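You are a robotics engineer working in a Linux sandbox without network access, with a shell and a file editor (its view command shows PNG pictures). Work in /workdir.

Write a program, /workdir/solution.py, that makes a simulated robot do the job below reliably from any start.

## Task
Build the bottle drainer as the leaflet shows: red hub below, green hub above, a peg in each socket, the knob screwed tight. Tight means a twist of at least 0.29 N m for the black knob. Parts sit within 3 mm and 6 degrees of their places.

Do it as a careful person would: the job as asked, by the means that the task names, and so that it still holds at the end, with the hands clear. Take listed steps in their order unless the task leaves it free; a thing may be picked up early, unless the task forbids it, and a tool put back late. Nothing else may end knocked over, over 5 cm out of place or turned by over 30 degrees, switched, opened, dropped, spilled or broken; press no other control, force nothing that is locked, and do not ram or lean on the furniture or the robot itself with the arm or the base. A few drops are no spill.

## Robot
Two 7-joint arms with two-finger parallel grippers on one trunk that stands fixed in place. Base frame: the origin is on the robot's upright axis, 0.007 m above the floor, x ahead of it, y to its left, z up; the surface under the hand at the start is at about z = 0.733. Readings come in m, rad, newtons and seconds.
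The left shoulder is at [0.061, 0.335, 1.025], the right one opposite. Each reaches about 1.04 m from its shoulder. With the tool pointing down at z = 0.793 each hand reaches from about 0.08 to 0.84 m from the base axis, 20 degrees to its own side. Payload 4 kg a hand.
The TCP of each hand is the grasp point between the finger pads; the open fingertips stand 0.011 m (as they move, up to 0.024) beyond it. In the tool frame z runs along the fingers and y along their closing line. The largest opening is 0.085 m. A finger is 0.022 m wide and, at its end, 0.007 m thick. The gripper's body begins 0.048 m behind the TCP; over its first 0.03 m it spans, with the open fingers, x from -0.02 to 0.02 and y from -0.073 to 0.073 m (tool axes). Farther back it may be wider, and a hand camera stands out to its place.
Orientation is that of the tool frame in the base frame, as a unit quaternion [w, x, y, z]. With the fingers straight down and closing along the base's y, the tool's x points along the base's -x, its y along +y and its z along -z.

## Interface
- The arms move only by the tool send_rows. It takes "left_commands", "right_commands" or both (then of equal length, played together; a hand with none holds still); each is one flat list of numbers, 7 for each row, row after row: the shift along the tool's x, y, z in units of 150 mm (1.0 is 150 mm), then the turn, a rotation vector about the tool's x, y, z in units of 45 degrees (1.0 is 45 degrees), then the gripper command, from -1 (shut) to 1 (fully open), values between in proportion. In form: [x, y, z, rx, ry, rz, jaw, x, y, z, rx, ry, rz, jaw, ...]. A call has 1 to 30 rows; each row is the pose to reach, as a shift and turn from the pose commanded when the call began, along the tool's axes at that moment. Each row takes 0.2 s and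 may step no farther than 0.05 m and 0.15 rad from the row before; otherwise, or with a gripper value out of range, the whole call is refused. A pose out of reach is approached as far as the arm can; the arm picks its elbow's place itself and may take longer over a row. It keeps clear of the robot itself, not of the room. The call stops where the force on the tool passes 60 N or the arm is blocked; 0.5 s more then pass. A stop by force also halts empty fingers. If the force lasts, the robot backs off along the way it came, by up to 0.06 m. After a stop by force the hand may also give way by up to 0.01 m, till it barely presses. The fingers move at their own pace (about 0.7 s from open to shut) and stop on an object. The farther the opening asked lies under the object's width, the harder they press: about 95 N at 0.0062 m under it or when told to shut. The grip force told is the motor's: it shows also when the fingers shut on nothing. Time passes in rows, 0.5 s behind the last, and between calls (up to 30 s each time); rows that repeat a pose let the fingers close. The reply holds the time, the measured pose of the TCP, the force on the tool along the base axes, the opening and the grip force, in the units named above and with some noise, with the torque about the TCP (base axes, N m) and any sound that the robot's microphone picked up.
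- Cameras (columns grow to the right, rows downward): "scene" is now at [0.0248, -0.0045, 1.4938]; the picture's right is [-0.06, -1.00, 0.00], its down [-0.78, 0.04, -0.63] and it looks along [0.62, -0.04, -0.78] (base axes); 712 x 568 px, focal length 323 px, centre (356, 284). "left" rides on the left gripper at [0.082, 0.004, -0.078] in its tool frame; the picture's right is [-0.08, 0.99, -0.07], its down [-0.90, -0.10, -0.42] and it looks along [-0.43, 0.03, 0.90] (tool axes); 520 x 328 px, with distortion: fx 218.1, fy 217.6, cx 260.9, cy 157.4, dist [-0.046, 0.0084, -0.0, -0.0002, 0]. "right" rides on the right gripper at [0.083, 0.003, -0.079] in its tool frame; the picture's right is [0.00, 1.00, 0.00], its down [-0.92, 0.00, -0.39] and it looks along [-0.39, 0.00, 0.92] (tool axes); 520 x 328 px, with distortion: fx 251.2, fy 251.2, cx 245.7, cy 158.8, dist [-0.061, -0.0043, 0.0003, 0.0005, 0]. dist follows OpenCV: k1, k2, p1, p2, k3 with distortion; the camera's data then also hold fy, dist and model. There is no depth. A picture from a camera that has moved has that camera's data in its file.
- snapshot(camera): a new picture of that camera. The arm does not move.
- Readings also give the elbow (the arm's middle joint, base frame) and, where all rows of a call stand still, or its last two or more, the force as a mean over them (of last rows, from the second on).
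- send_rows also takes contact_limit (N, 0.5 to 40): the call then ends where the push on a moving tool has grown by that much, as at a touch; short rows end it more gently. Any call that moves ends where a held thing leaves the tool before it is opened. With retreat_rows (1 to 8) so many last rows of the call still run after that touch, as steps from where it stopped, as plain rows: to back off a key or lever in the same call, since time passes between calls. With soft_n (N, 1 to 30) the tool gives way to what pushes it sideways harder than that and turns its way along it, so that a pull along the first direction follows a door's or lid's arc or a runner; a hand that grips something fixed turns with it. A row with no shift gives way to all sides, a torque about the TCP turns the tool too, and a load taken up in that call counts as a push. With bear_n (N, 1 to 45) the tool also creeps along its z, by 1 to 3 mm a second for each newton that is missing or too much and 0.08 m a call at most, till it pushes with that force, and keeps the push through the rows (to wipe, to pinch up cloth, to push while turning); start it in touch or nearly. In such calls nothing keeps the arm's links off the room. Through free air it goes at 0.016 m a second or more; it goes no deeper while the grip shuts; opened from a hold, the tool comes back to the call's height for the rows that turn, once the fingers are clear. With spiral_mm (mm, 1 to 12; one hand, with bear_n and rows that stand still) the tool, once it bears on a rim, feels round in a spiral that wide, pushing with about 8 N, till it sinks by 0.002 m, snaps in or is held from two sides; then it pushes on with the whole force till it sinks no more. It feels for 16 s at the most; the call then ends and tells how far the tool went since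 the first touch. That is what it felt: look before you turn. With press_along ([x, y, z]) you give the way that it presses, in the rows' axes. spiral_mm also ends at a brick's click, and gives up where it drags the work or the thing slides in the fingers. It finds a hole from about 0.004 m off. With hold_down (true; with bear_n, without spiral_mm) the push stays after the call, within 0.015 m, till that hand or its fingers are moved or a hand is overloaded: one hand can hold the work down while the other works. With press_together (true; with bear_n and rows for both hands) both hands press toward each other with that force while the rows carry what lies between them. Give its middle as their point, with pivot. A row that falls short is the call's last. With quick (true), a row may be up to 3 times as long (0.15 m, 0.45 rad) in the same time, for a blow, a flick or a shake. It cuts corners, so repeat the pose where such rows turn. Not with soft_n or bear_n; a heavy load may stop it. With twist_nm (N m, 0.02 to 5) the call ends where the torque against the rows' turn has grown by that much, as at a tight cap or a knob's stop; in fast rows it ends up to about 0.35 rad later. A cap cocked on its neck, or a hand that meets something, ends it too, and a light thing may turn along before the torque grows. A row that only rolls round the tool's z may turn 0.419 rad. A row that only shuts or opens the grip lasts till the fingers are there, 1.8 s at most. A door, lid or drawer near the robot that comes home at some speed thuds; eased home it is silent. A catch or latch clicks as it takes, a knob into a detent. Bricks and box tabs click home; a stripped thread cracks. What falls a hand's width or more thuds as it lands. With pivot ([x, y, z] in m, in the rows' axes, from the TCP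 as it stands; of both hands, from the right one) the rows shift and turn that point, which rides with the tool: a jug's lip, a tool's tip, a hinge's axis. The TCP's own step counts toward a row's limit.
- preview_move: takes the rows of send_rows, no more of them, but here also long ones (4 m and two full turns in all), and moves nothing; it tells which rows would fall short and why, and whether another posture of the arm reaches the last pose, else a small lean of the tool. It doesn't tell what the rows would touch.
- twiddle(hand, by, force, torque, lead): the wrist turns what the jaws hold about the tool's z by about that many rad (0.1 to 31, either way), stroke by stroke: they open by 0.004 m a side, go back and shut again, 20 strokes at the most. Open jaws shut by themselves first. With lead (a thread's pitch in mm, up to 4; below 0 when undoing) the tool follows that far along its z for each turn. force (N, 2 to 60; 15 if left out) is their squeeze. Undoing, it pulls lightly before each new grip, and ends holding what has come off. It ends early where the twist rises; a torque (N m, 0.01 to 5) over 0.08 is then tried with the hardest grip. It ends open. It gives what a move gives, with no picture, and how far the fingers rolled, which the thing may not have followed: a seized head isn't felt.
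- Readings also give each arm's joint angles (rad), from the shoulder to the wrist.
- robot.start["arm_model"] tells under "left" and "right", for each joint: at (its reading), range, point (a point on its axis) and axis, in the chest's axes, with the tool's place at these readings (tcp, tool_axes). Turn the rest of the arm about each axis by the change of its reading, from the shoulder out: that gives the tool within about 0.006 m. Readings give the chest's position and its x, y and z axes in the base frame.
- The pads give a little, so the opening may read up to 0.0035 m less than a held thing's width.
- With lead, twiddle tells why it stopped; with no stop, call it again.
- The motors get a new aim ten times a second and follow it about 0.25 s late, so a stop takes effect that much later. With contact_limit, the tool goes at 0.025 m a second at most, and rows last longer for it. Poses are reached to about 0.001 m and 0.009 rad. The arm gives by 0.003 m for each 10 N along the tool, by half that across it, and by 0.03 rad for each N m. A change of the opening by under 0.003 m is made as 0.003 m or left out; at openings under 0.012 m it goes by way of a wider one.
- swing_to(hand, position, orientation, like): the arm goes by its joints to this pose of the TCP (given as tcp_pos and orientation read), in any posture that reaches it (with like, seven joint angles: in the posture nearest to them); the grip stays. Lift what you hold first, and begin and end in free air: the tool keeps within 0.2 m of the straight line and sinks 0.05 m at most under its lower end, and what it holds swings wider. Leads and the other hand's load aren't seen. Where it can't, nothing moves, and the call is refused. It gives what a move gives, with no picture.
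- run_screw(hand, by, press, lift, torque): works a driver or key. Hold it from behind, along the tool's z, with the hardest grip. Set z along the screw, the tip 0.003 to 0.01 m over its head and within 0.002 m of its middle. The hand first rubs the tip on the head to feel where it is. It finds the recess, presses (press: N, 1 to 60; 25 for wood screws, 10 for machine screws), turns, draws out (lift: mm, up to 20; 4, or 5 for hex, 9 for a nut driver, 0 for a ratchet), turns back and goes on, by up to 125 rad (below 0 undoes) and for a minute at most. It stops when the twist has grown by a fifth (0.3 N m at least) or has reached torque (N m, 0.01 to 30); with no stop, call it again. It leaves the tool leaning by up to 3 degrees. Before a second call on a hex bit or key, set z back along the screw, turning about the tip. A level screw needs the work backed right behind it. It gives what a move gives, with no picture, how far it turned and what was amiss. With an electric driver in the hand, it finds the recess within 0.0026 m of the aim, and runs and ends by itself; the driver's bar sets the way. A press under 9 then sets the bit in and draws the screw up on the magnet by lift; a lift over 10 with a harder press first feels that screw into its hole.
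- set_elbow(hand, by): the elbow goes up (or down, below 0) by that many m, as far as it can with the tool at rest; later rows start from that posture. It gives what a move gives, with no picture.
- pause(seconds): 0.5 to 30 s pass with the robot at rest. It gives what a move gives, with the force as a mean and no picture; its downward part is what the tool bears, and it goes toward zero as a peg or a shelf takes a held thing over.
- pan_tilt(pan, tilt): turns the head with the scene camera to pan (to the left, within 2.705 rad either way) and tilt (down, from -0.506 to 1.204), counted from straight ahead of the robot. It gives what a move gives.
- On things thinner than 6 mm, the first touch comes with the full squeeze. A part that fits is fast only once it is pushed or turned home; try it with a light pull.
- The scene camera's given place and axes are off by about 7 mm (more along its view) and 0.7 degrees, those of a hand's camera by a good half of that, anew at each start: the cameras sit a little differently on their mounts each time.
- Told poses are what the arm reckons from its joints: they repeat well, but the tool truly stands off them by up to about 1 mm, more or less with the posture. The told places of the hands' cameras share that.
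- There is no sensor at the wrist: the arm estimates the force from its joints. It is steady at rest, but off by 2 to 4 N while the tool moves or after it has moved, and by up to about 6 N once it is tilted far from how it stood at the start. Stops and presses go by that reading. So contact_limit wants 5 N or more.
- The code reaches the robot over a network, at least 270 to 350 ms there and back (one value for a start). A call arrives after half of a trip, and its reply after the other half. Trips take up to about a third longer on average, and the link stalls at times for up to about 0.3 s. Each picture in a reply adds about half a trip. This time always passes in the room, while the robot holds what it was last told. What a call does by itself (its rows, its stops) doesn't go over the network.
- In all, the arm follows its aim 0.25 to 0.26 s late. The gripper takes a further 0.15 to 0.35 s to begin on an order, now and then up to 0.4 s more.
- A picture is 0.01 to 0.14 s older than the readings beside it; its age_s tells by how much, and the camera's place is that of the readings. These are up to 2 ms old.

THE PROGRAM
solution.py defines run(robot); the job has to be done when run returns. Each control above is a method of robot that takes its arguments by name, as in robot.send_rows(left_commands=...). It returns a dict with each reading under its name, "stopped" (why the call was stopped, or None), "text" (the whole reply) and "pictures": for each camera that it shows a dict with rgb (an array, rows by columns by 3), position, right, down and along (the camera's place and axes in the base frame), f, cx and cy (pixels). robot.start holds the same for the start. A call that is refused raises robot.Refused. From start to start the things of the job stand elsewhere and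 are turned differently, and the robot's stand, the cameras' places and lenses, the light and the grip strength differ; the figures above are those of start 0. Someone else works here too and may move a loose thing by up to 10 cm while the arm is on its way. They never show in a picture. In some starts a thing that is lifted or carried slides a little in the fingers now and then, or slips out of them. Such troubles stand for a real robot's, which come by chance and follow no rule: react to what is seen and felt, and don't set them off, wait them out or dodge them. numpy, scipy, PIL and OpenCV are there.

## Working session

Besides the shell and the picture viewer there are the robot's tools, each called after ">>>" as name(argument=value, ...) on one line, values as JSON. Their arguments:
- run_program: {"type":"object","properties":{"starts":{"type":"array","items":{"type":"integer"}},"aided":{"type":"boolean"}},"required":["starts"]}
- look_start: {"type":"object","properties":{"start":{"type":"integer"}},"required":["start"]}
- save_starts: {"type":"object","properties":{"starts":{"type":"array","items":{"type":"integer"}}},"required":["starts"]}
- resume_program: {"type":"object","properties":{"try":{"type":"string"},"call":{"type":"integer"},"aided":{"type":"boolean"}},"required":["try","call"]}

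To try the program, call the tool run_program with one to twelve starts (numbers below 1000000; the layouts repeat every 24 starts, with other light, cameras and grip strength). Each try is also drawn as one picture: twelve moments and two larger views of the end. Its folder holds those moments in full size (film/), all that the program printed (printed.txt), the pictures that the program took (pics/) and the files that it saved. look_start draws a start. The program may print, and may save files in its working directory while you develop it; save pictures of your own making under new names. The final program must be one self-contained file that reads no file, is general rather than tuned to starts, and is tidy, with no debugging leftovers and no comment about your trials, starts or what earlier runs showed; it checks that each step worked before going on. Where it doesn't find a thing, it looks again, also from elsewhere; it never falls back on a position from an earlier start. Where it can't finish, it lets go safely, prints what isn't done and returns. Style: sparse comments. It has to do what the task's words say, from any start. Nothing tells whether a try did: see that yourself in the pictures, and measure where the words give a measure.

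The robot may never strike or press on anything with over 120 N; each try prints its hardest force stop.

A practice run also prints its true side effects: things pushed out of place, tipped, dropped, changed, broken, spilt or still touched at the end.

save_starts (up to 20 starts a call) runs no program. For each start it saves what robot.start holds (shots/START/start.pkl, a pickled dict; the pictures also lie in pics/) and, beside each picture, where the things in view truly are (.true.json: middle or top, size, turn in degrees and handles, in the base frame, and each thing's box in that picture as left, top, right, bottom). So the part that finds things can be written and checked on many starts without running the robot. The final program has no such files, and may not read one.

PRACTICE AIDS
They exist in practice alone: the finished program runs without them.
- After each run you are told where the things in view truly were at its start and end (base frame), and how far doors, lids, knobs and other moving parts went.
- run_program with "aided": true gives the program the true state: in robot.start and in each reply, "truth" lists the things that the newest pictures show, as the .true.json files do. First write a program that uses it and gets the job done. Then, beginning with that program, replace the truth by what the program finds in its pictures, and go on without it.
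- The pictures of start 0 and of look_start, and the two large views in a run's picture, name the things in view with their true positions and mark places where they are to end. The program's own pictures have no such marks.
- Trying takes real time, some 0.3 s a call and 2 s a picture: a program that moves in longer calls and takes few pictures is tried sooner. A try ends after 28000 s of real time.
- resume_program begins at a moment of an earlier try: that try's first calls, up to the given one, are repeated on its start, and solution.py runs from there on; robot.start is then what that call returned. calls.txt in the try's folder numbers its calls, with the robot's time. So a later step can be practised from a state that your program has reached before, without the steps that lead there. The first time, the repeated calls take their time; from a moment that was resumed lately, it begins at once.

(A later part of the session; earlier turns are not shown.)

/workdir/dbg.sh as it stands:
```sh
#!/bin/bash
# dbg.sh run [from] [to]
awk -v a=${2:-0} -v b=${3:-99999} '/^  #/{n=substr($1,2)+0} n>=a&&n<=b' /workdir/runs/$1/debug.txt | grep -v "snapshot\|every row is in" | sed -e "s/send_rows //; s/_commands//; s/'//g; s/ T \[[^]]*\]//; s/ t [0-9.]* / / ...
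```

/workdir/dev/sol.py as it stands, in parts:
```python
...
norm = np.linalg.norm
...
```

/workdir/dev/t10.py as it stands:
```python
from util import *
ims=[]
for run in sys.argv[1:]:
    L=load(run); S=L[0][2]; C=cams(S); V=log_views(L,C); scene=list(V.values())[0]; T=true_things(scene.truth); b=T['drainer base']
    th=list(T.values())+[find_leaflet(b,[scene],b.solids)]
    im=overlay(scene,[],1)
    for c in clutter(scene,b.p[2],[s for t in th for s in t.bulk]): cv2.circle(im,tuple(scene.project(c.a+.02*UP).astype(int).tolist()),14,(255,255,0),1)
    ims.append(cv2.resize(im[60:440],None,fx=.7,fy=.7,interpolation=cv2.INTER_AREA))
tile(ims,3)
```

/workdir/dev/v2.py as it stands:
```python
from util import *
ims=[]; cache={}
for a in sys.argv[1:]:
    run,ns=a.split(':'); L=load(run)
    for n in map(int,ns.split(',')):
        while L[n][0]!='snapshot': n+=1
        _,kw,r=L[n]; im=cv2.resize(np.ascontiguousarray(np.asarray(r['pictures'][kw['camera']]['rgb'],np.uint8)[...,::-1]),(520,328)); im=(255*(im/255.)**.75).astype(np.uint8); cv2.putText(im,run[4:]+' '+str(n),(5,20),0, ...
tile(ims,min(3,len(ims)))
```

```bash
cd /workdir; grep MOVED runs/014*/debug.txt | cut -c1-150; sed -i 's/s\/, \/,\/g"/s\/, \/,\/g; s\/ q \\[[^]]*\\]\/\/"/' dbg.sh; echo 97; W=150 ./dbg.sh 014_start97 196 216 | grep -v GLANCE; echo 102; W=150 ./dbg.sh 014_start102 30 60 | grep -v "^  #\|CLUT"; echo 101; grep TURNED runs/014_start101/debug.txt | tr '\n' ' '; grep TURNED runs/014_start104/debug.txt | tr '\n' ' ';grep TURNED runs/014_start98/debug.txt | tr '\n' ' '
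```

```text
runs/014_start100/debug.txt:MOVED peg block [0.494, 0.225, 0.762] [0.611, -0.189, 0.762] -92.0 -83.0
runs/014_start100/debug.txt:MOVED peg block [0.611, -0.189, 0.762] [0.494, 0.225, 0.762] -83.0 -92.0
runs/014_start100/debug.txt:MOVED peg block [0.494, 0.225, 0.762] [0.611, -0.189, 0.762] -92.0 -83.0
runs/014_start100/debug.txt:MOVED peg block [0.611, -0.189, 0.762] [0.494, 0.225, 0.762] -83.0 -92.0
runs/014_start100/debug.txt:MOVED peg block [0.494, 0.225, 0.762] [0.611, -0.189, 0.762] -92.0 -83.0
runs/014_start100/debug.txt:MOVED peg block [0.611, -0.189, 0.762] [0.494, 0.225, 0.762] -83.0 -92.0
runs/014_start100/debug.txt:MOVED peg block [0.494, 0.225, 0.762] [0.611, -0.189, 0.762] -92.0 -83.0
runs/014_start101/debug.txt:MOVED peg block [0.64, 0.402, 0.749] [0.619, -0.024, 0.749] -69.0 -88.0
runs/014_start101/debug.txt:MOVED peg block [0.619, -0.024, 0.749] [0.641, 0.403, 0.749] -88.0 -69.0
runs/014_start101/debug.txt:MOVED peg block [0.641, 0.403, 0.749] [0.619, -0.024, 0.749] -69.0 -88.0
runs/014_start101/debug.txt:MOVED peg block [0.619, -0.024, 0.749] [0.641, 0.403, 0.749] -88.0 -69.0
runs/014_start101/debug.txt:MOVED peg block [0.641, 0.403, 0.749] [0.619, -0.024, 0.749] -69.0 -88.0
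runs/014_start101/debug.txt:MOVED peg block [0.619, -0.024, 0.749] [0.64, 0.402, 0.749] -88.0 -69.0
runs/014_start101/debug.txt:MOVED peg block [0.64, 0.402, 0.749] [0.619, -0.024, 0.749] -69.0 -88.0
runs/014_start101/debug.txt:MOVED peg block [0.619, -0.024, 0.749] [0.64, 0.402, 0.749] -88.0 -69.0
runs/014_start101/debug.txt:MOVED peg block [0.64, 0.402, 0.749] [0.619, -0.024, 0.749] -69.0 -88.0
runs/014_start101/debug.txt:MOVED peg block [0.619, -0.024, 0.749] [0.64, 0.402, 0.749] -88.0 -69.0
runs/014_start101/debug.txt:MOVED peg block [0.64, 0.402, 0.749] [0.619, -0.024, 0.749] -69.0 -88.0
runs/014_start101/debug.txt:MOVED peg block [0.619, -0.024, 0.749] [0.64, 0.402, 0.749] -88.0 -69.0
runs/014_start101/debug.txt:MOVED drainer base [0.421, 0.187, 0.834] [0.425, 0.182, 0.834] 94.0 65.0
runs/014_start101/debug.txt:MOVED red hub [0.422, 0.187, 0.802] [0.425, 0.182, 0.801] -147.0 -176.0
runs/014_start101/debug.txt:MOVED green hub [0.422, 0.187, 0.885] [0.424, 0.182, 0.884] 94.0 65.0
runs/014_start102/debug.txt:MOVED drainer base [0.541, -0.138, 0.844] [0.543, -0.148, 0.844] -90.0 -89.0
runs/014_start103/debug.txt:MOVED drainer base [0.462, -0.152, 0.853] [0.548, -0.156, 0.853] -171.0 -170.0
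runs/014_start97/debug.txt:MOVED peg block [0.649, -0.243, 0.751] [0.616, 0.221, 0.751] -87.0 -94.0
runs/014_start97/debug.txt:MOVED peg block [0.616, 0.221, 0.751] [0.649, -0.243, 0.751] -94.0 -87.0
runs/014_start99/debug.txt:MOVED peg block [0.693, 0.152, 0.763] [0.693, -0.337, 0.763] -121.0 -93.0
runs/014_start99/debug.txt:MOVED peg block [0.693, -0.337, 0.763] [0.693, 0.152, 0.763] -93.0 -121.0
runs/014_start99/debug.txt:MOVED peg block [0.693, 0.152, 0.763] [0.693, -0.337, 0.763] -121.0 -93.0
runs/014_start99/debug.txt:MOVED peg block [0.693, -0.337, 0.763] [0.693, 0.152, 0.763] -93.0 -121.0
runs/014_start99/debug.txt:MOVED peg block [0.693, 0.152, 0.763] [0.692, -0.337, 0.763] -121.0 -93.0
runs/014_start99/debug.txt:MOVED peg block [0.692, -0.337, 0.763] [0.693, 0.152, 0.763] -93.0 -121.0
97
  #196 {right: 20} p [0.4285,-0.0615,0.8587] F [-0.6,-1.9,0.8] w 0.072 0.0 
GRASP green hub right
TRACK green hub True ag 0.81 vis 1.00 d [-0.2  0.1  0.2] r [0.  0.  0.1] | green hub err [0.2 0.5 0.1] tilt 0.0/0 dyaw 0.0
  #198 {right: 1} p [0.4321,-0.0638,0.8517] F [0.5,-1.4,-0.3] w 0.072 0.2 
  #199 {right: 6,contact_limit: 8} p [0.4547,-0.0815,0.805] F [-0.5,0.9,-0.7] w 0.072 0.1 
TRACK green hub True ag 0.79 vis 1.87 d [-0.3  0.2  0.2] r [ 0.  -0.  -0.1] | green hub err [-0.1  0.7  0.3] tilt 0.0/0 dyaw -0.0
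  #201 {right: 1} p [0.4546,-0.081,0.8053] F [0.2,1.0,0.8] w 0.0429 53.7 
  #202 {right: 4} p [0.4541,-0.0812,0.8422] F [0.0,-0.5,-2.2] w 0.0429 53.0 
HOLD phi 34 ag 0.26 vis 0.93 d [8.3 0.7 2.6] r [ -6.5   4.1 -10. ] | green hub err [-4.3  4.  23.7] tilt 4.1/0 dyaw 12.8
  #205 {right: 12} p [0.6796,-0.0057,1.0473] F [-0.9,0.6,-0.5] w 0.0429 52.7 
HOLD phi 35 ag 0.14 vis 0.93 d [ 0.8 -0.  -1.2] r [0.1 0.4 0. ] | green hub err [-6.7  4.5 24.3] tilt 0.4/3 dyaw 13.2
TRACK base True ag 0.65 vis 0.32 d [ 0.3 -0.4  0. ] r [-0.   0.   0.2] | base err [-0.1 -0.  -0.3] tilt 0.0/0 dyaw 1.5
  #207 {right: 1,contact_limit: 12} p [0.6784,-0.0057,1.0409] F [-1.3,0.8,-0.9] w 0.0429 52.7 
  #208 {right: 1,contact_limit: 12} p [0.6803,-0.0069,1.0381] F [-2.2,3.8,3.7] w 0.0429 53.0 
  #209 {right: 12,contact_limit: 8} p [0.6823,-0.0091,1.0373] F [-0.3,0.2,-1.0] w 0.0429 53.0 ["stopped in row 2 (right hand): TOUCH
  #210 {right: 1} p [0.6789,-0.007,1.0417] F [0.1,-1.7,-1.8] w 0.0429 53.1 
HOLD phi 43 ag 0.30 vis 0.95 d [ 13.9  -1.9 -16.1] r [ -6.    8.5 -10. ] | green hub err [-17.3   8.6  28.5] tilt 8.4/1 dyaw 25.1
TRACK base True ag 0.75 vis 0.24 d [ 0.  -0.1  0.1] r [-0.   0.  -0.1] | base err [-0.  -0.2 -0.3] tilt 0.0/0 dyaw 1.4
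  #212 {right: 3,contact_limit: 12} p [0.6852,-0.0111,1.0379] F [-4.8,0.5,-0.5] w 0.0429 52.8 
  #213 {right: 1,contact_limit: 12} p [0.6885,-0.0146,1.0342] F [-4.8,-1.5,3.6] w 0.0429 52.9 
  #214 {right: 12,contact_limit: 8} p [0.6903,-0.0151,1.0329] F [-0.1,-1.5,-0.5] w 0.0429 52.4 ["stopped in row 2 (right hand): TOUCH
  #215 {right: 12,contact_limit: 8} p [0.6898,-0.0149,1.0311] F [-0.8,-0.5,-0.7] w 0.0429 53.2 ["stopped in row 2 (right hand): TOUCH
  #216 {right: 12,contact_limit: 8} p [0.6901,-0.0153,1.0296] F [-1.1,0.5,0.1] w 0.0429 53.1 ["stopped in row 2 (right hand): TOUCH
102
SEARCH block 0.67 block at [ 0.6264 -0.3908  0.7591] tilt 0.0
SEARCH block 0.65 block at [0.6911 0.005  0.7592] tilt 0.0
SEARCH red hub 0.64 red hub err [-0.9  0.5 -0.6] tilt 0.0/0 dyaw 0.2
SEARCH green hub 0.64 green hub err [-0.2 -0.4  0.1] tilt 0.0/0 dyaw -0.2
SEARCH knob 0.59 knob err [-1.3 -9.6 -0.6] tilt 0.0/0 dyaw 3.1
SURVEY base err [-0.2 -0.1 -0.8] tilt 0.0/0 dyaw 0.5
SURVEY red hub err [-0.7  0.3 -0.4] tilt 0.0/0 dyaw 0.3
SURVEY green hub err [-0.1  0.   0.2] tilt 0.0/0 dyaw 0.2
SURVEY knob err [-3.  -8.3 -0.4] tilt 0.0/0 dyaw -6.5
TRACK base True ag 0.87 vis 0.97 d [-0.7 -0.1  0.1] r [-0.   0.  -0.3] | base err [-1.  -0.3 -0.8] tilt 0.0/0 dyaw 0.2
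GLANCE base 0.39 1.0
SEARCH base 0.74 base err [  0.3 -11.3  -0.7] tilt 0.0/0 dyaw -17.7
GLANCE block 0.38 0.8
SEARCH block 0.75 block at [ 0.6248 -0.4039  0.758 ] tilt 0.0
GLANCE block 0.36 1.0
SEARCH block 0.70 block at [ 0.6951 -0.0077  0.7582] tilt 0.0
GLANCE red hub 0.3 1.0
SEARCH red hub 0.71 red hub err [-2.2 -9.8 -0.7] tilt 0.0/0 dyaw -0.4
GLANCE green hub 0.22 1.0
SEARCH green hub 0.73 green hub err [ 2.8 -9.6 -0.7] tilt 0.0/0 dyaw -0.2
GLANCE knob 0.75 1.0
GRASP red hub right
TRACK red hub True ag 0.83 vis 1.00 d [ 1.1 10.9  1.1] r [ 0. -0.  1.] | red hub err [-1.1  1.1  0.4] tilt 0.0/0 dyaw 0.6
SNAG the red hub isnt where it was
SEARCH red hub 0.70 red hub err [-2.3 -9.7 -0.7] tilt 0.0/0 dyaw -0.2
SEARCH red hub 0.55 red hub err [-1.2  0.6 -0.6] tilt 0.0/0 dyaw 0.2
GLANCE base 0.72 1.0
GLANCE block 0.78 1.0
GLANCE block 0.68 1.0
GLANCE red hub 0.3 1.0
SEARCH red hub 0.73 red hub err [-2.3 -9.8 -0.7] tilt 0.0/0 dyaw -0.3
GLANCE green hub 0.74 1.0
GLANCE knob 0.74 0.77
GRASP red hub right
TRACK red hub True ag 0.80 vis 1.00 d [ 1.  10.8  0.7] r [-0.   0.   0.9] | red hub err [-1.3  1.  -0. ] tilt 0.0/0 dyaw 0.6
SNAG the red hub isnt where it was
101
TURNED 3.78 False 0.0068 TURNED 7.56 False 0.0063 TURNED 11.34 False 0.0054 TURNED 15.12 False 0.0047 TURNED 18.9 False 0.0043 TURNED 22.68 False 0.0039 TURNED 26.46 False 0.0026 TURNED 30.24 False 0.0021 TURNED 31.86 False 0.002 TURNED 33.48 False 0.0009 TURNED 35.1 False 0.0009 TURNED 36.72 False 0.0008 TURNED 38.34 False 0.0005 TURNED 39.96 False 0.0009 TURNED 41.58 False 0.0001 TURNED 43.2 False -0.0006 TURNED 44.43 True -0.0001 TURNED 44.53 True 0.0008 TURNED 3.78 False 0.0049 TURNED 7.56 False 0.0067 TURNED 11.34 False 0.0059 TURNED 15.12 False 0.0046 TURNED 18.9 False 0.0042 TURNED 22.68 False 0.0042 TURNED 26.46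 False 0.0025 TURNED 30.24 False 0.002 TURNED 31.86 False 0.0027 TURNED 32.85 True 0.001 TURNED 32.99 True 0.0012 TURNED 3.75 False 0.0065 TURNED 7.53 False 0.006 TURNED 11.31 False 0.0055 TURNED 15.09 False 0.0043 TURNED 18.87 False 0.0042 TURNED 22.65 False 0.0033 TURNED 26.43 False 0.0024 TURNED 30.21 False 0.0028 TURNED 31.83 False 0.0012 TURNED 33.45 False 0.0001 TURNED 35.07 False 0.0009 TURNED 36.69 False 0.0003 TURNED 38.31 False 0.0001 TURNED 39.93 False -0.0001 TURNED 41.55 False -0.0001 TURNED 43.17 False -0.001 TURNED 44.79 False -0.0002 TURNED 46.37 True -0.0003 TURNED 46.41 True 0.0005 
```

```bash
cd /workdir && W=330 ./dbg.sh 014_start99 350 356 | head -8;  W=330 ./dbg.sh 014_start100 276 282 | head -8; grep -c . runs/014_start101/calls.txt; grep "bear_n" runs/014_start101/debug.txt | sed -e "s/send_rows //; s/_commands//; s/'//g; s/, /,/g; s/,press_along.*} t [0-9.]*//; s/ q \[[^]]*\]//" | cut -c1-200
```

```text
  #350 {right: 1} p [0.6587,-0.0943,0.9824] F [-4.3,1.0,2.4] w 0.06 0.0 
  #351 {right: 1} p [0.6587,-0.0944,0.9841] F [-3.3,1.8,2.4] w 0.06 0.1 
  #352 {right: 13} p [0.6539,-0.1,0.9914] F [-1.7,2.7,3.4] w 0.06 0.1 
  #353 {right: 1} p [0.654,-0.1,0.9828] F [-1.5,0.6,3.4] w 0.06 0.2 
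  #354 {right: 1} p [0.6548,-0.1009,0.9814] F [-1.3,-0.1,2.5] w 0.06 0.1 
  #355 {right: 1} p [0.6551,-0.1014,0.9819] F [-0.9,-0.2,2.4] w 0.0 31.8 
SNAG the knob has slipped from the fingers
Traceback (most recent call last):
TRACK block True ag 0.78 vis 1.97 d [ 0.1 -0.   0.4] r [ 0.  -0.   0.1] | peg err [ 0.5  0.4 -1.1] tilt 0.0/0
  #277 {right: 1} p [0.614,-0.2137,0.8547] F [0.3,1.0,-0.1] w 0.012 56.7 
  #278 {right: 5} p [0.6146,-0.2138,0.9067] F [-0.6,1.7,-0.6] w 0.012 57.1 
HOLD phi 10 ag 0.70 vis 0.67 d [ 0.2 -0.2 -0.5] r [ 0.1  0.2 -0. ] | peg err [ 0.5  0.5 -0.7] tilt 0.2/0
  #281 {right: 8} p [0.5452,-0.1552,1.0184] F [-0.8,-1.2,-0.3] w 0.0 46.0 [stopped in row 4 (right hand): the held thing left the tool; the commanded pose is now the measured one]
SNAG the peg has slipped from the fingers
Traceback (most recent call last):
  File "solution.py",line 1657,in run
479
  #346 {left: 30,bear_n: 12,twist_nm: 0.55 p [0.4227,0.1879,0.9688] F [0.0,0.4,9.4] T [0.01,0.12,-0.03] w 0.0408 58.0 
  #353 {left: 30,bear_n: 12,twist_nm: 0.55 p [0.4228,0.1879,0.9683] F [0.5,-0.4,9.9] T [0.38,0.03,0.17] w 0.0408 55.0 
  #360 {left: 30,bear_n: 12,twist_nm: 0.55 p [0.4221,0.1874,0.9674] F [-0.2,0.6,14.1] T [0.55,-0.09,0.1] w 0.0408 58.1 
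  #367 {left: 30,bear_n: 12,twist_nm: 0.55 p [0.4222,0.1868,0.9667] F [-0.7,2.0,12.0] T [0.47,0.09,0.11] w 0.0408 53.7 
  #374 {left: 30,bear_n: 12,twist_nm: 0.55 p [0.4222,0.1879,0.9663] F [-2.2,2.4,11.5] T [0.22,0.03,0.12] w 0.0408 58.1 
  #381 {left: 30,bear_n: 12,twist_nm: 0.55 p [0.4222,0.1872,0.9659] F [-4.0,2.2,13.4] T [0.14,-0.07,0.15] w 0.0408 59.5 
  #388 {left: 30,bear_n: 12,twist_nm: 0.55 p [0.4218,0.1869,0.9646] F [-1.5,1.4,10.8] T [0.35,-0.23,0.0] w 0.0408 53.2 
  #395 {left: 30,bear_n: 12,twist_nm: 0.55 p [0.4227,0.1878,0.9641] F [0.9,1.8,13.8] T [0.21,0.5,0.15] w 0.0408 59.8 
  #402 {left: 30,bear_n: 25,twist_nm: 0.55 p [0.4221,0.1872,0.964] F [-6.0,4.8,24.3] T [0.12,0.1,0.11] w 0.0408 55.8 
  #409 {left: 30,bear_n: 25,twist_nm: 0.55 p [0.4221,0.1873,0.9629] F [-5.6,1.5,23.9] T [0.38,0.22,0.26] w 0.0408 54.5 
  #416 {left: 30,bear_n: 25,twist_nm: 0.55 p [0.422,0.1874,0.9629] F [-6.6,2.1,24.4] T [0.46,0.08,0.07] w 0.0408 55.5 
  #423 {left: 30,bear_n: 25,twist_nm: 0.55 p [0.422,0.1871,0.9628] F [-5.7,3.5,24.3] T [-0.1,-0.01,0.06] w 0.0408 59.2 
  #430 {left: 30,bear_n: 25,twist_nm: 0.55 p [0.4228,0.1872,0.9625] F [-6.2,1.8,25.8] T [0.35,0.18,-0.07] w 0.0408 55.0 
  #437 {left: 30,bear_n: 25,twist_nm: 0.55 p [0.422,0.187,0.9629] F [-6.2,3.9,27.7] T [0.11,0.21,0.19] w 0.0408 60.1 
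  #444 {left: 30,bear_n: 25,twist_nm: 0.55 p [0.4223,0.1873,0.9621] F [-5.9,3.4,22.7] T [0.12,0.29,0.11] w 0.0408 55.1 
  #451 {left: 30,bear_n: 25,twist_nm: 0.55 p [0.4221,0.187,0.9614] F [-4.3,3.8,24.5] T [0.03,0.09,0.16] w 0.0408 57.6 
  #458 {left: 30,bear_n: 25,twist_nm: 0.55 p [0.4245,0.1854,0.9619] F [-3.1,0.3,3.1] T [0.49,-0.19,0.12] w 0.0408 59.7 [stopped in row 26 (left hand): the torque grew by the amount asked; the commande
  #465 {left: 30,bear_n: 25,twist_nm: 0.55 p [0.4249,0.1853,0.9628] F [1.6,2.0,-0.7] T [-0.07,0.11,0.22] w 0.0408 56.5 [stopped in row 6 (left hand): the torque grew by the amount asked; the commanded
```

```bash
cd /workdir && awk '/GRASP knob/{f=1} f' runs/014_start99/debug.txt | grep -v "snapshot\|preview" | sed -e "s/send_rows //; s/_commands//; s/'//g; s/, /,/g; s/ q \[[^]]*\]//; s/ t [0-9.]* / /" | cut -c1-170 | head -19; cd dev; python v2.py 014_start97:200,203,206 014_start99:338,341,344
```

```text
GRASP knob right
TRACK knob True ag 0.66 vis 1.00 d [-0.9  0.1  0. ] r [ 0. -0. -0.] | knob err [-0.2 -0.4 -1.5] tilt 0.0/0 dyaw 0.5
  #337 {right: 1} p [0.4888,-0.4508,0.8333] F [-1.8,1.0,2.1] T [0.1,-0.3,0.23] w 0.0655 0.0 
  #338 {right: 6,contact_limit: 8} p [0.4779,-0.4538,0.7786] F [-0.3,0.8,1.9] T [0.25,-0.16,0.22] w 0.0655 0.0 
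TRACK knob True ag 0.63 vis 2.00 d [-0.1  0.1 -0.1] r [ 0.  -0.  -0.1] | knob err [-0.3 -0.4 -1.5] tilt 0.0/0 dyaw 0.4
  #340 {right: 1} p [0.4782,-0.4538,0.7791] F [-0.4,0.6,2.3] T [0.24,-0.15,0.22] w 0.0401 39.1 
  #341 {right: 4} p [0.4782,-0.4537,0.8162] F [-3.4,0.4,1.0] T [0.14,-0.59,0.05] w 0.0401 38.4 
HOLD phi 14 ag 0.54 vis 1.00 d [-1.1 -0.1  2.8] r [ 0.1  4.1 -0.2] | knob err [-3.9 -0.4 -3. ] tilt 4.1/0 dyaw 0.7
  #344 {right: 20} p [0.652,-0.0962,1.0077] F [-1.8,-0.8,1.4] T [0.38,-0.15,0.04] w 0.0401 38.9 
HOLD phi 14 ag 0.56 vis 1.00 d [ 0.2  0.  -0.3] r [-0.   0.1  0. ] | knob err [ 3.4 -0.9 -3.9] tilt 0.4/4 dyaw 1.0
TRACK base True ag 0.67 vis 0.78 d [ 0.2 -0.1 -0.2] r [ 0.  -0.   0.1] | base err [0.6 0.3 0. ] tilt 0.0/0 dyaw -0.8
  #346 {right: 1,contact_limit: 12} p [0.6546,-0.0985,1.0035] F [-2.0,0.9,2.4] T [0.17,-0.12,0.06] w 0.0401 39.1 
  #347 {right: 1,contact_limit: 12} p [0.6544,-0.0983,0.9947] F [-1.5,1.2,3.1] T [0.05,-0.05,0.16] w 0.0401 38.6 
  #348 {right: 2,contact_limit: 8} p [0.6542,-0.0985,0.9824] F [-3.2,2.7,4.0] T [-0.18,-0.3,0.06] w 0.0401 38.6 ["stopped in row 2 (right hand): the force on the tool cha
INSERTED knob h -0.3
  #349 {right: 12,bear_n: 12,twist_nm: 0.55,press_along: [0.25,-0.0,0.97]} p [0.6586,-0.0942,0.9823] F [-5.7,0.1,10.1] T [0.1,-0.57,0.31] w 0.0401 38.7 
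TURNED 1.13 False 0.007
  #350 {right: 1} p [0.6587,-0.0943,0.9824] F [-4.3,1.0,2.4] T [0.17,-0.61,0.32] w 0.06 0.0 
  #351 {right: 1} p [0.6587,-0.0944,0.9841] F [-3.3,1.8,2.4] T [0.0,-0.4,0.23] w 0.06 0.1 
```

View /workdir/view/a.png

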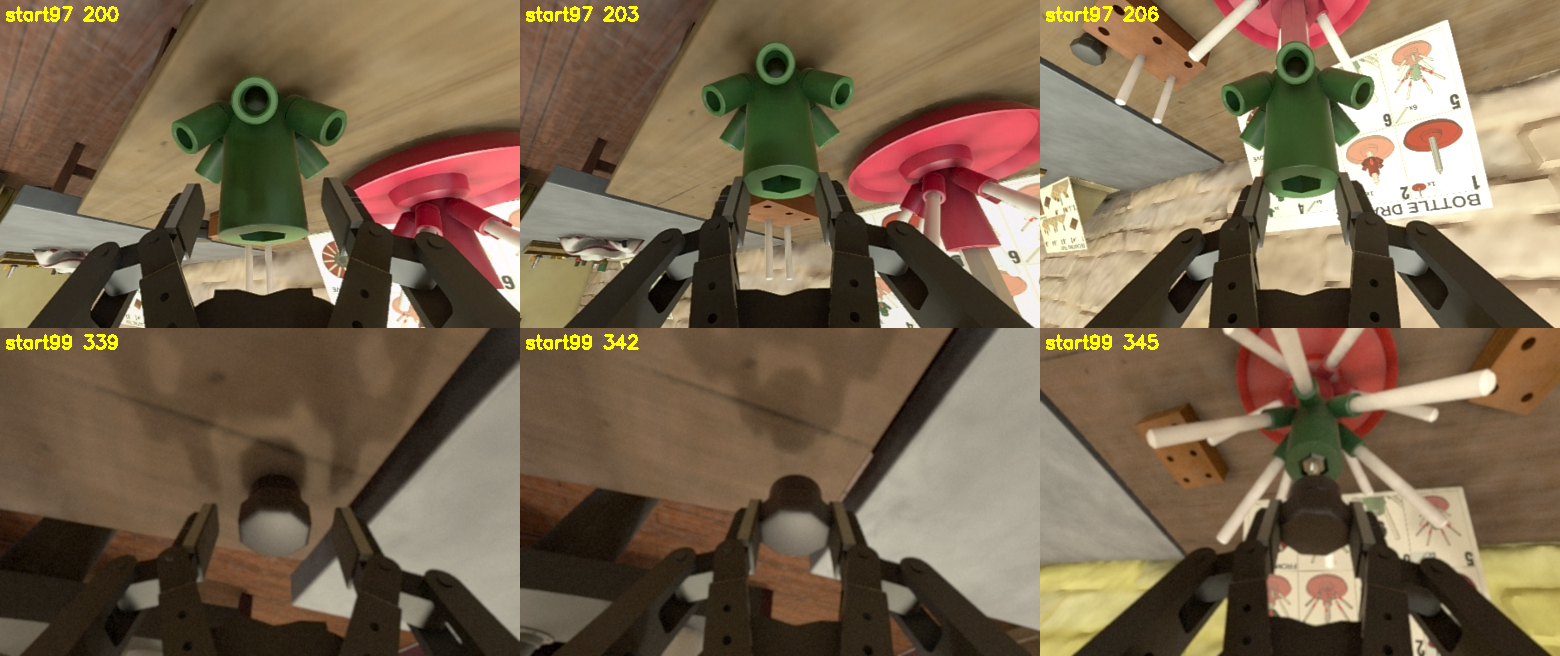

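```bash
cd /workdir && for r in 102 103; do grep -B6 -m1 "MOVED drainer" runs/014_start$r/debug.txt | grep -v preview | cut -c1-120; done; grep -h GLANCE runs/014_start{97,98,99,100,101,104}/debug.txt | awk '{k=$2; s=$(NF-1); v=$NF; if(v>0.6){n[k]++; if(!(k in m)||s<m[k])m[k]=s; if(s<.45)l[k]++}} END{for(k in n)print k,n[k],m[k],l[k]+0}'; grep -h ADJUST runs/014_start{98,99,100,101,104}/debug.txt | awk '{printf "%s/%s ",$3,$5}'; echo; grep -h INSERTED runs/014_start{98,99,100,101,104}/debug.txt | awk '{printf "%s ",$NF}'; echo; grep -h "HOLD" runs/014_start{97,98,99,100,101,104}/debug.txt | python -c "
import sys,re,numpy as np
for l in sys.stdin:
    v=[np.array(x.split(),float) for x in re.findall(r'\[([^\]]*)\]',l)]
    if (np.linalg.norm(v[0])>2.5 or np.linalg.norm(v[2])>3) and 'peg' in l: print(l.strip())"; cd dev; python t10.py 014_start97 014_start98 014_start99 014_start100 014_start101 014_start104
```

```text
  #5 snapshot {'camera': 'scene'} 
  #7 send_rows {'left_commands': 19} t 13.7 p [0.5052, 0.0504, 1.0264] F [-1.7, -2.5, -1.9] T [0.19, -0.45, 0.29] w 0.08
  #8 snapshot {'camera': 'left'} 
  #10 send_rows {'left_commands': 19} t 19.1 p [0.4317, -0.1479, 0.9977] F [1.2, 1.2, -1.5] T [-0.16, -0.02, 0.02] w 0.0
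MOVED drainer base [0.541, -0.138, 0.844] [0.543, -0.148, 0.844] -90.0 -89.0
  #8 snapshot {'camera': 'left'} 
  #10 send_rows {'left_commands': 17} t 19.0 p [0.3266, -0.1205, 1.0214] F [0.4, 0.5, -0.9] T [-0.05, -0.09, -0.06] w 0.
  #11 snapshot {'camera': 'left'} 
  #13 send_rows {'left_commands': 10} t 23.5 p [0.5094, 0.1141, 0.9939] F [0.9, -0.2, -0.5] T [-0.24, 0.47, -0.19] w 0.0
MOVED drainer base [0.462, -0.152, 0.853] [0.548, -0.156, 0.853] -171.0 -170.0
base 56 0.62 0
block 110 0.7 0
red 4 0.7 0
knob 70 0.72 0
green 40 0.67 0
0.72/0.92 0.75/0.71 0.82/0.73 0.81/0.79 0.71/0.79 0.87/0.79 0.81/0.78 0.86/0.98 0.67/0.71 0.84/0.75 0.78/0.79 0.69/0.78 0.73/0.79 0.79/0.79 0.69/0.84 0.75/0.93 0.80/0.72 0.69/0.73 0.83/0.79 0.71/0.79 0.82/0.79 0.77/0.78 0.72/0.99 0.58/0.68 0.76/0.73 0.77/0.75 0.78/0.76 0.75/0.79 0.79/0.79 0.77/0.90 0.80/0.72 0.84/0.79 0.80/0.79 0.84/0.79 0.78/0.79 0.86/0.79 0.79/0.99 0.63/0.73 0.62/0.73 0.77/0.79 0.82/0.93 0.70/0.79 0.65/0.79 0.79/0.79 0.82/0.79 0.81/0.79 0.75/0.78 0.82/0.98 0.82/0.79 0.74/0.75 0.84/0.78 0.79/0.79 0.83/0.78 0.85/0.78 0.42/1.00 0.31/1.92 0.45/2.75 0.80/0.92 0.83/0.72 0.68/0.73 0.81/0.78 0.81/0.78 0.83/0.77 0.78/0.79 0.82/0.99 0.63/0.72 0.63/0.79 0.71/0.75 0.83/0.79 0.80/0.79 0.83/0.78 0.74/0.82 
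-0.5 0.0 0.2 -0.2 0.0 -0.5 0.1 0.5 1.7 -1.4 -0.7 -0.6 -0.1 -1.1 1.3 1.0 -0.2 -0.8 0.1 -0.8 -1.1 0.2 0.3 0.0 -0.8 -0.3 -0.4 -0.3 -0.9 -0.3 0.3 0.5 0.6 0.9 0.7 0.9 0.5 1.7 -1.4 -0.8 0.2 0.7 -0.4 -0.9 0.7 -1.8 -0.7 -0.6 0.4 -1.3 -0.9 -1.2 -1.2 -1.1 -2.2 -0.1 0.2 0.1 -0.0 -0.1 0.3 -0.2 0.6 1.0 -1.0 -0.4 0.0 -1.2 -0.6 -0.2 -2.0 
HOLD phi 10 ag 0.20 vis 0.77 d [ 0.2 -0.4 -0.1] r [ 0.2  0.  -0. ] | peg err [ 1.3 -0.3  3.4] tilt 40.5/40
```

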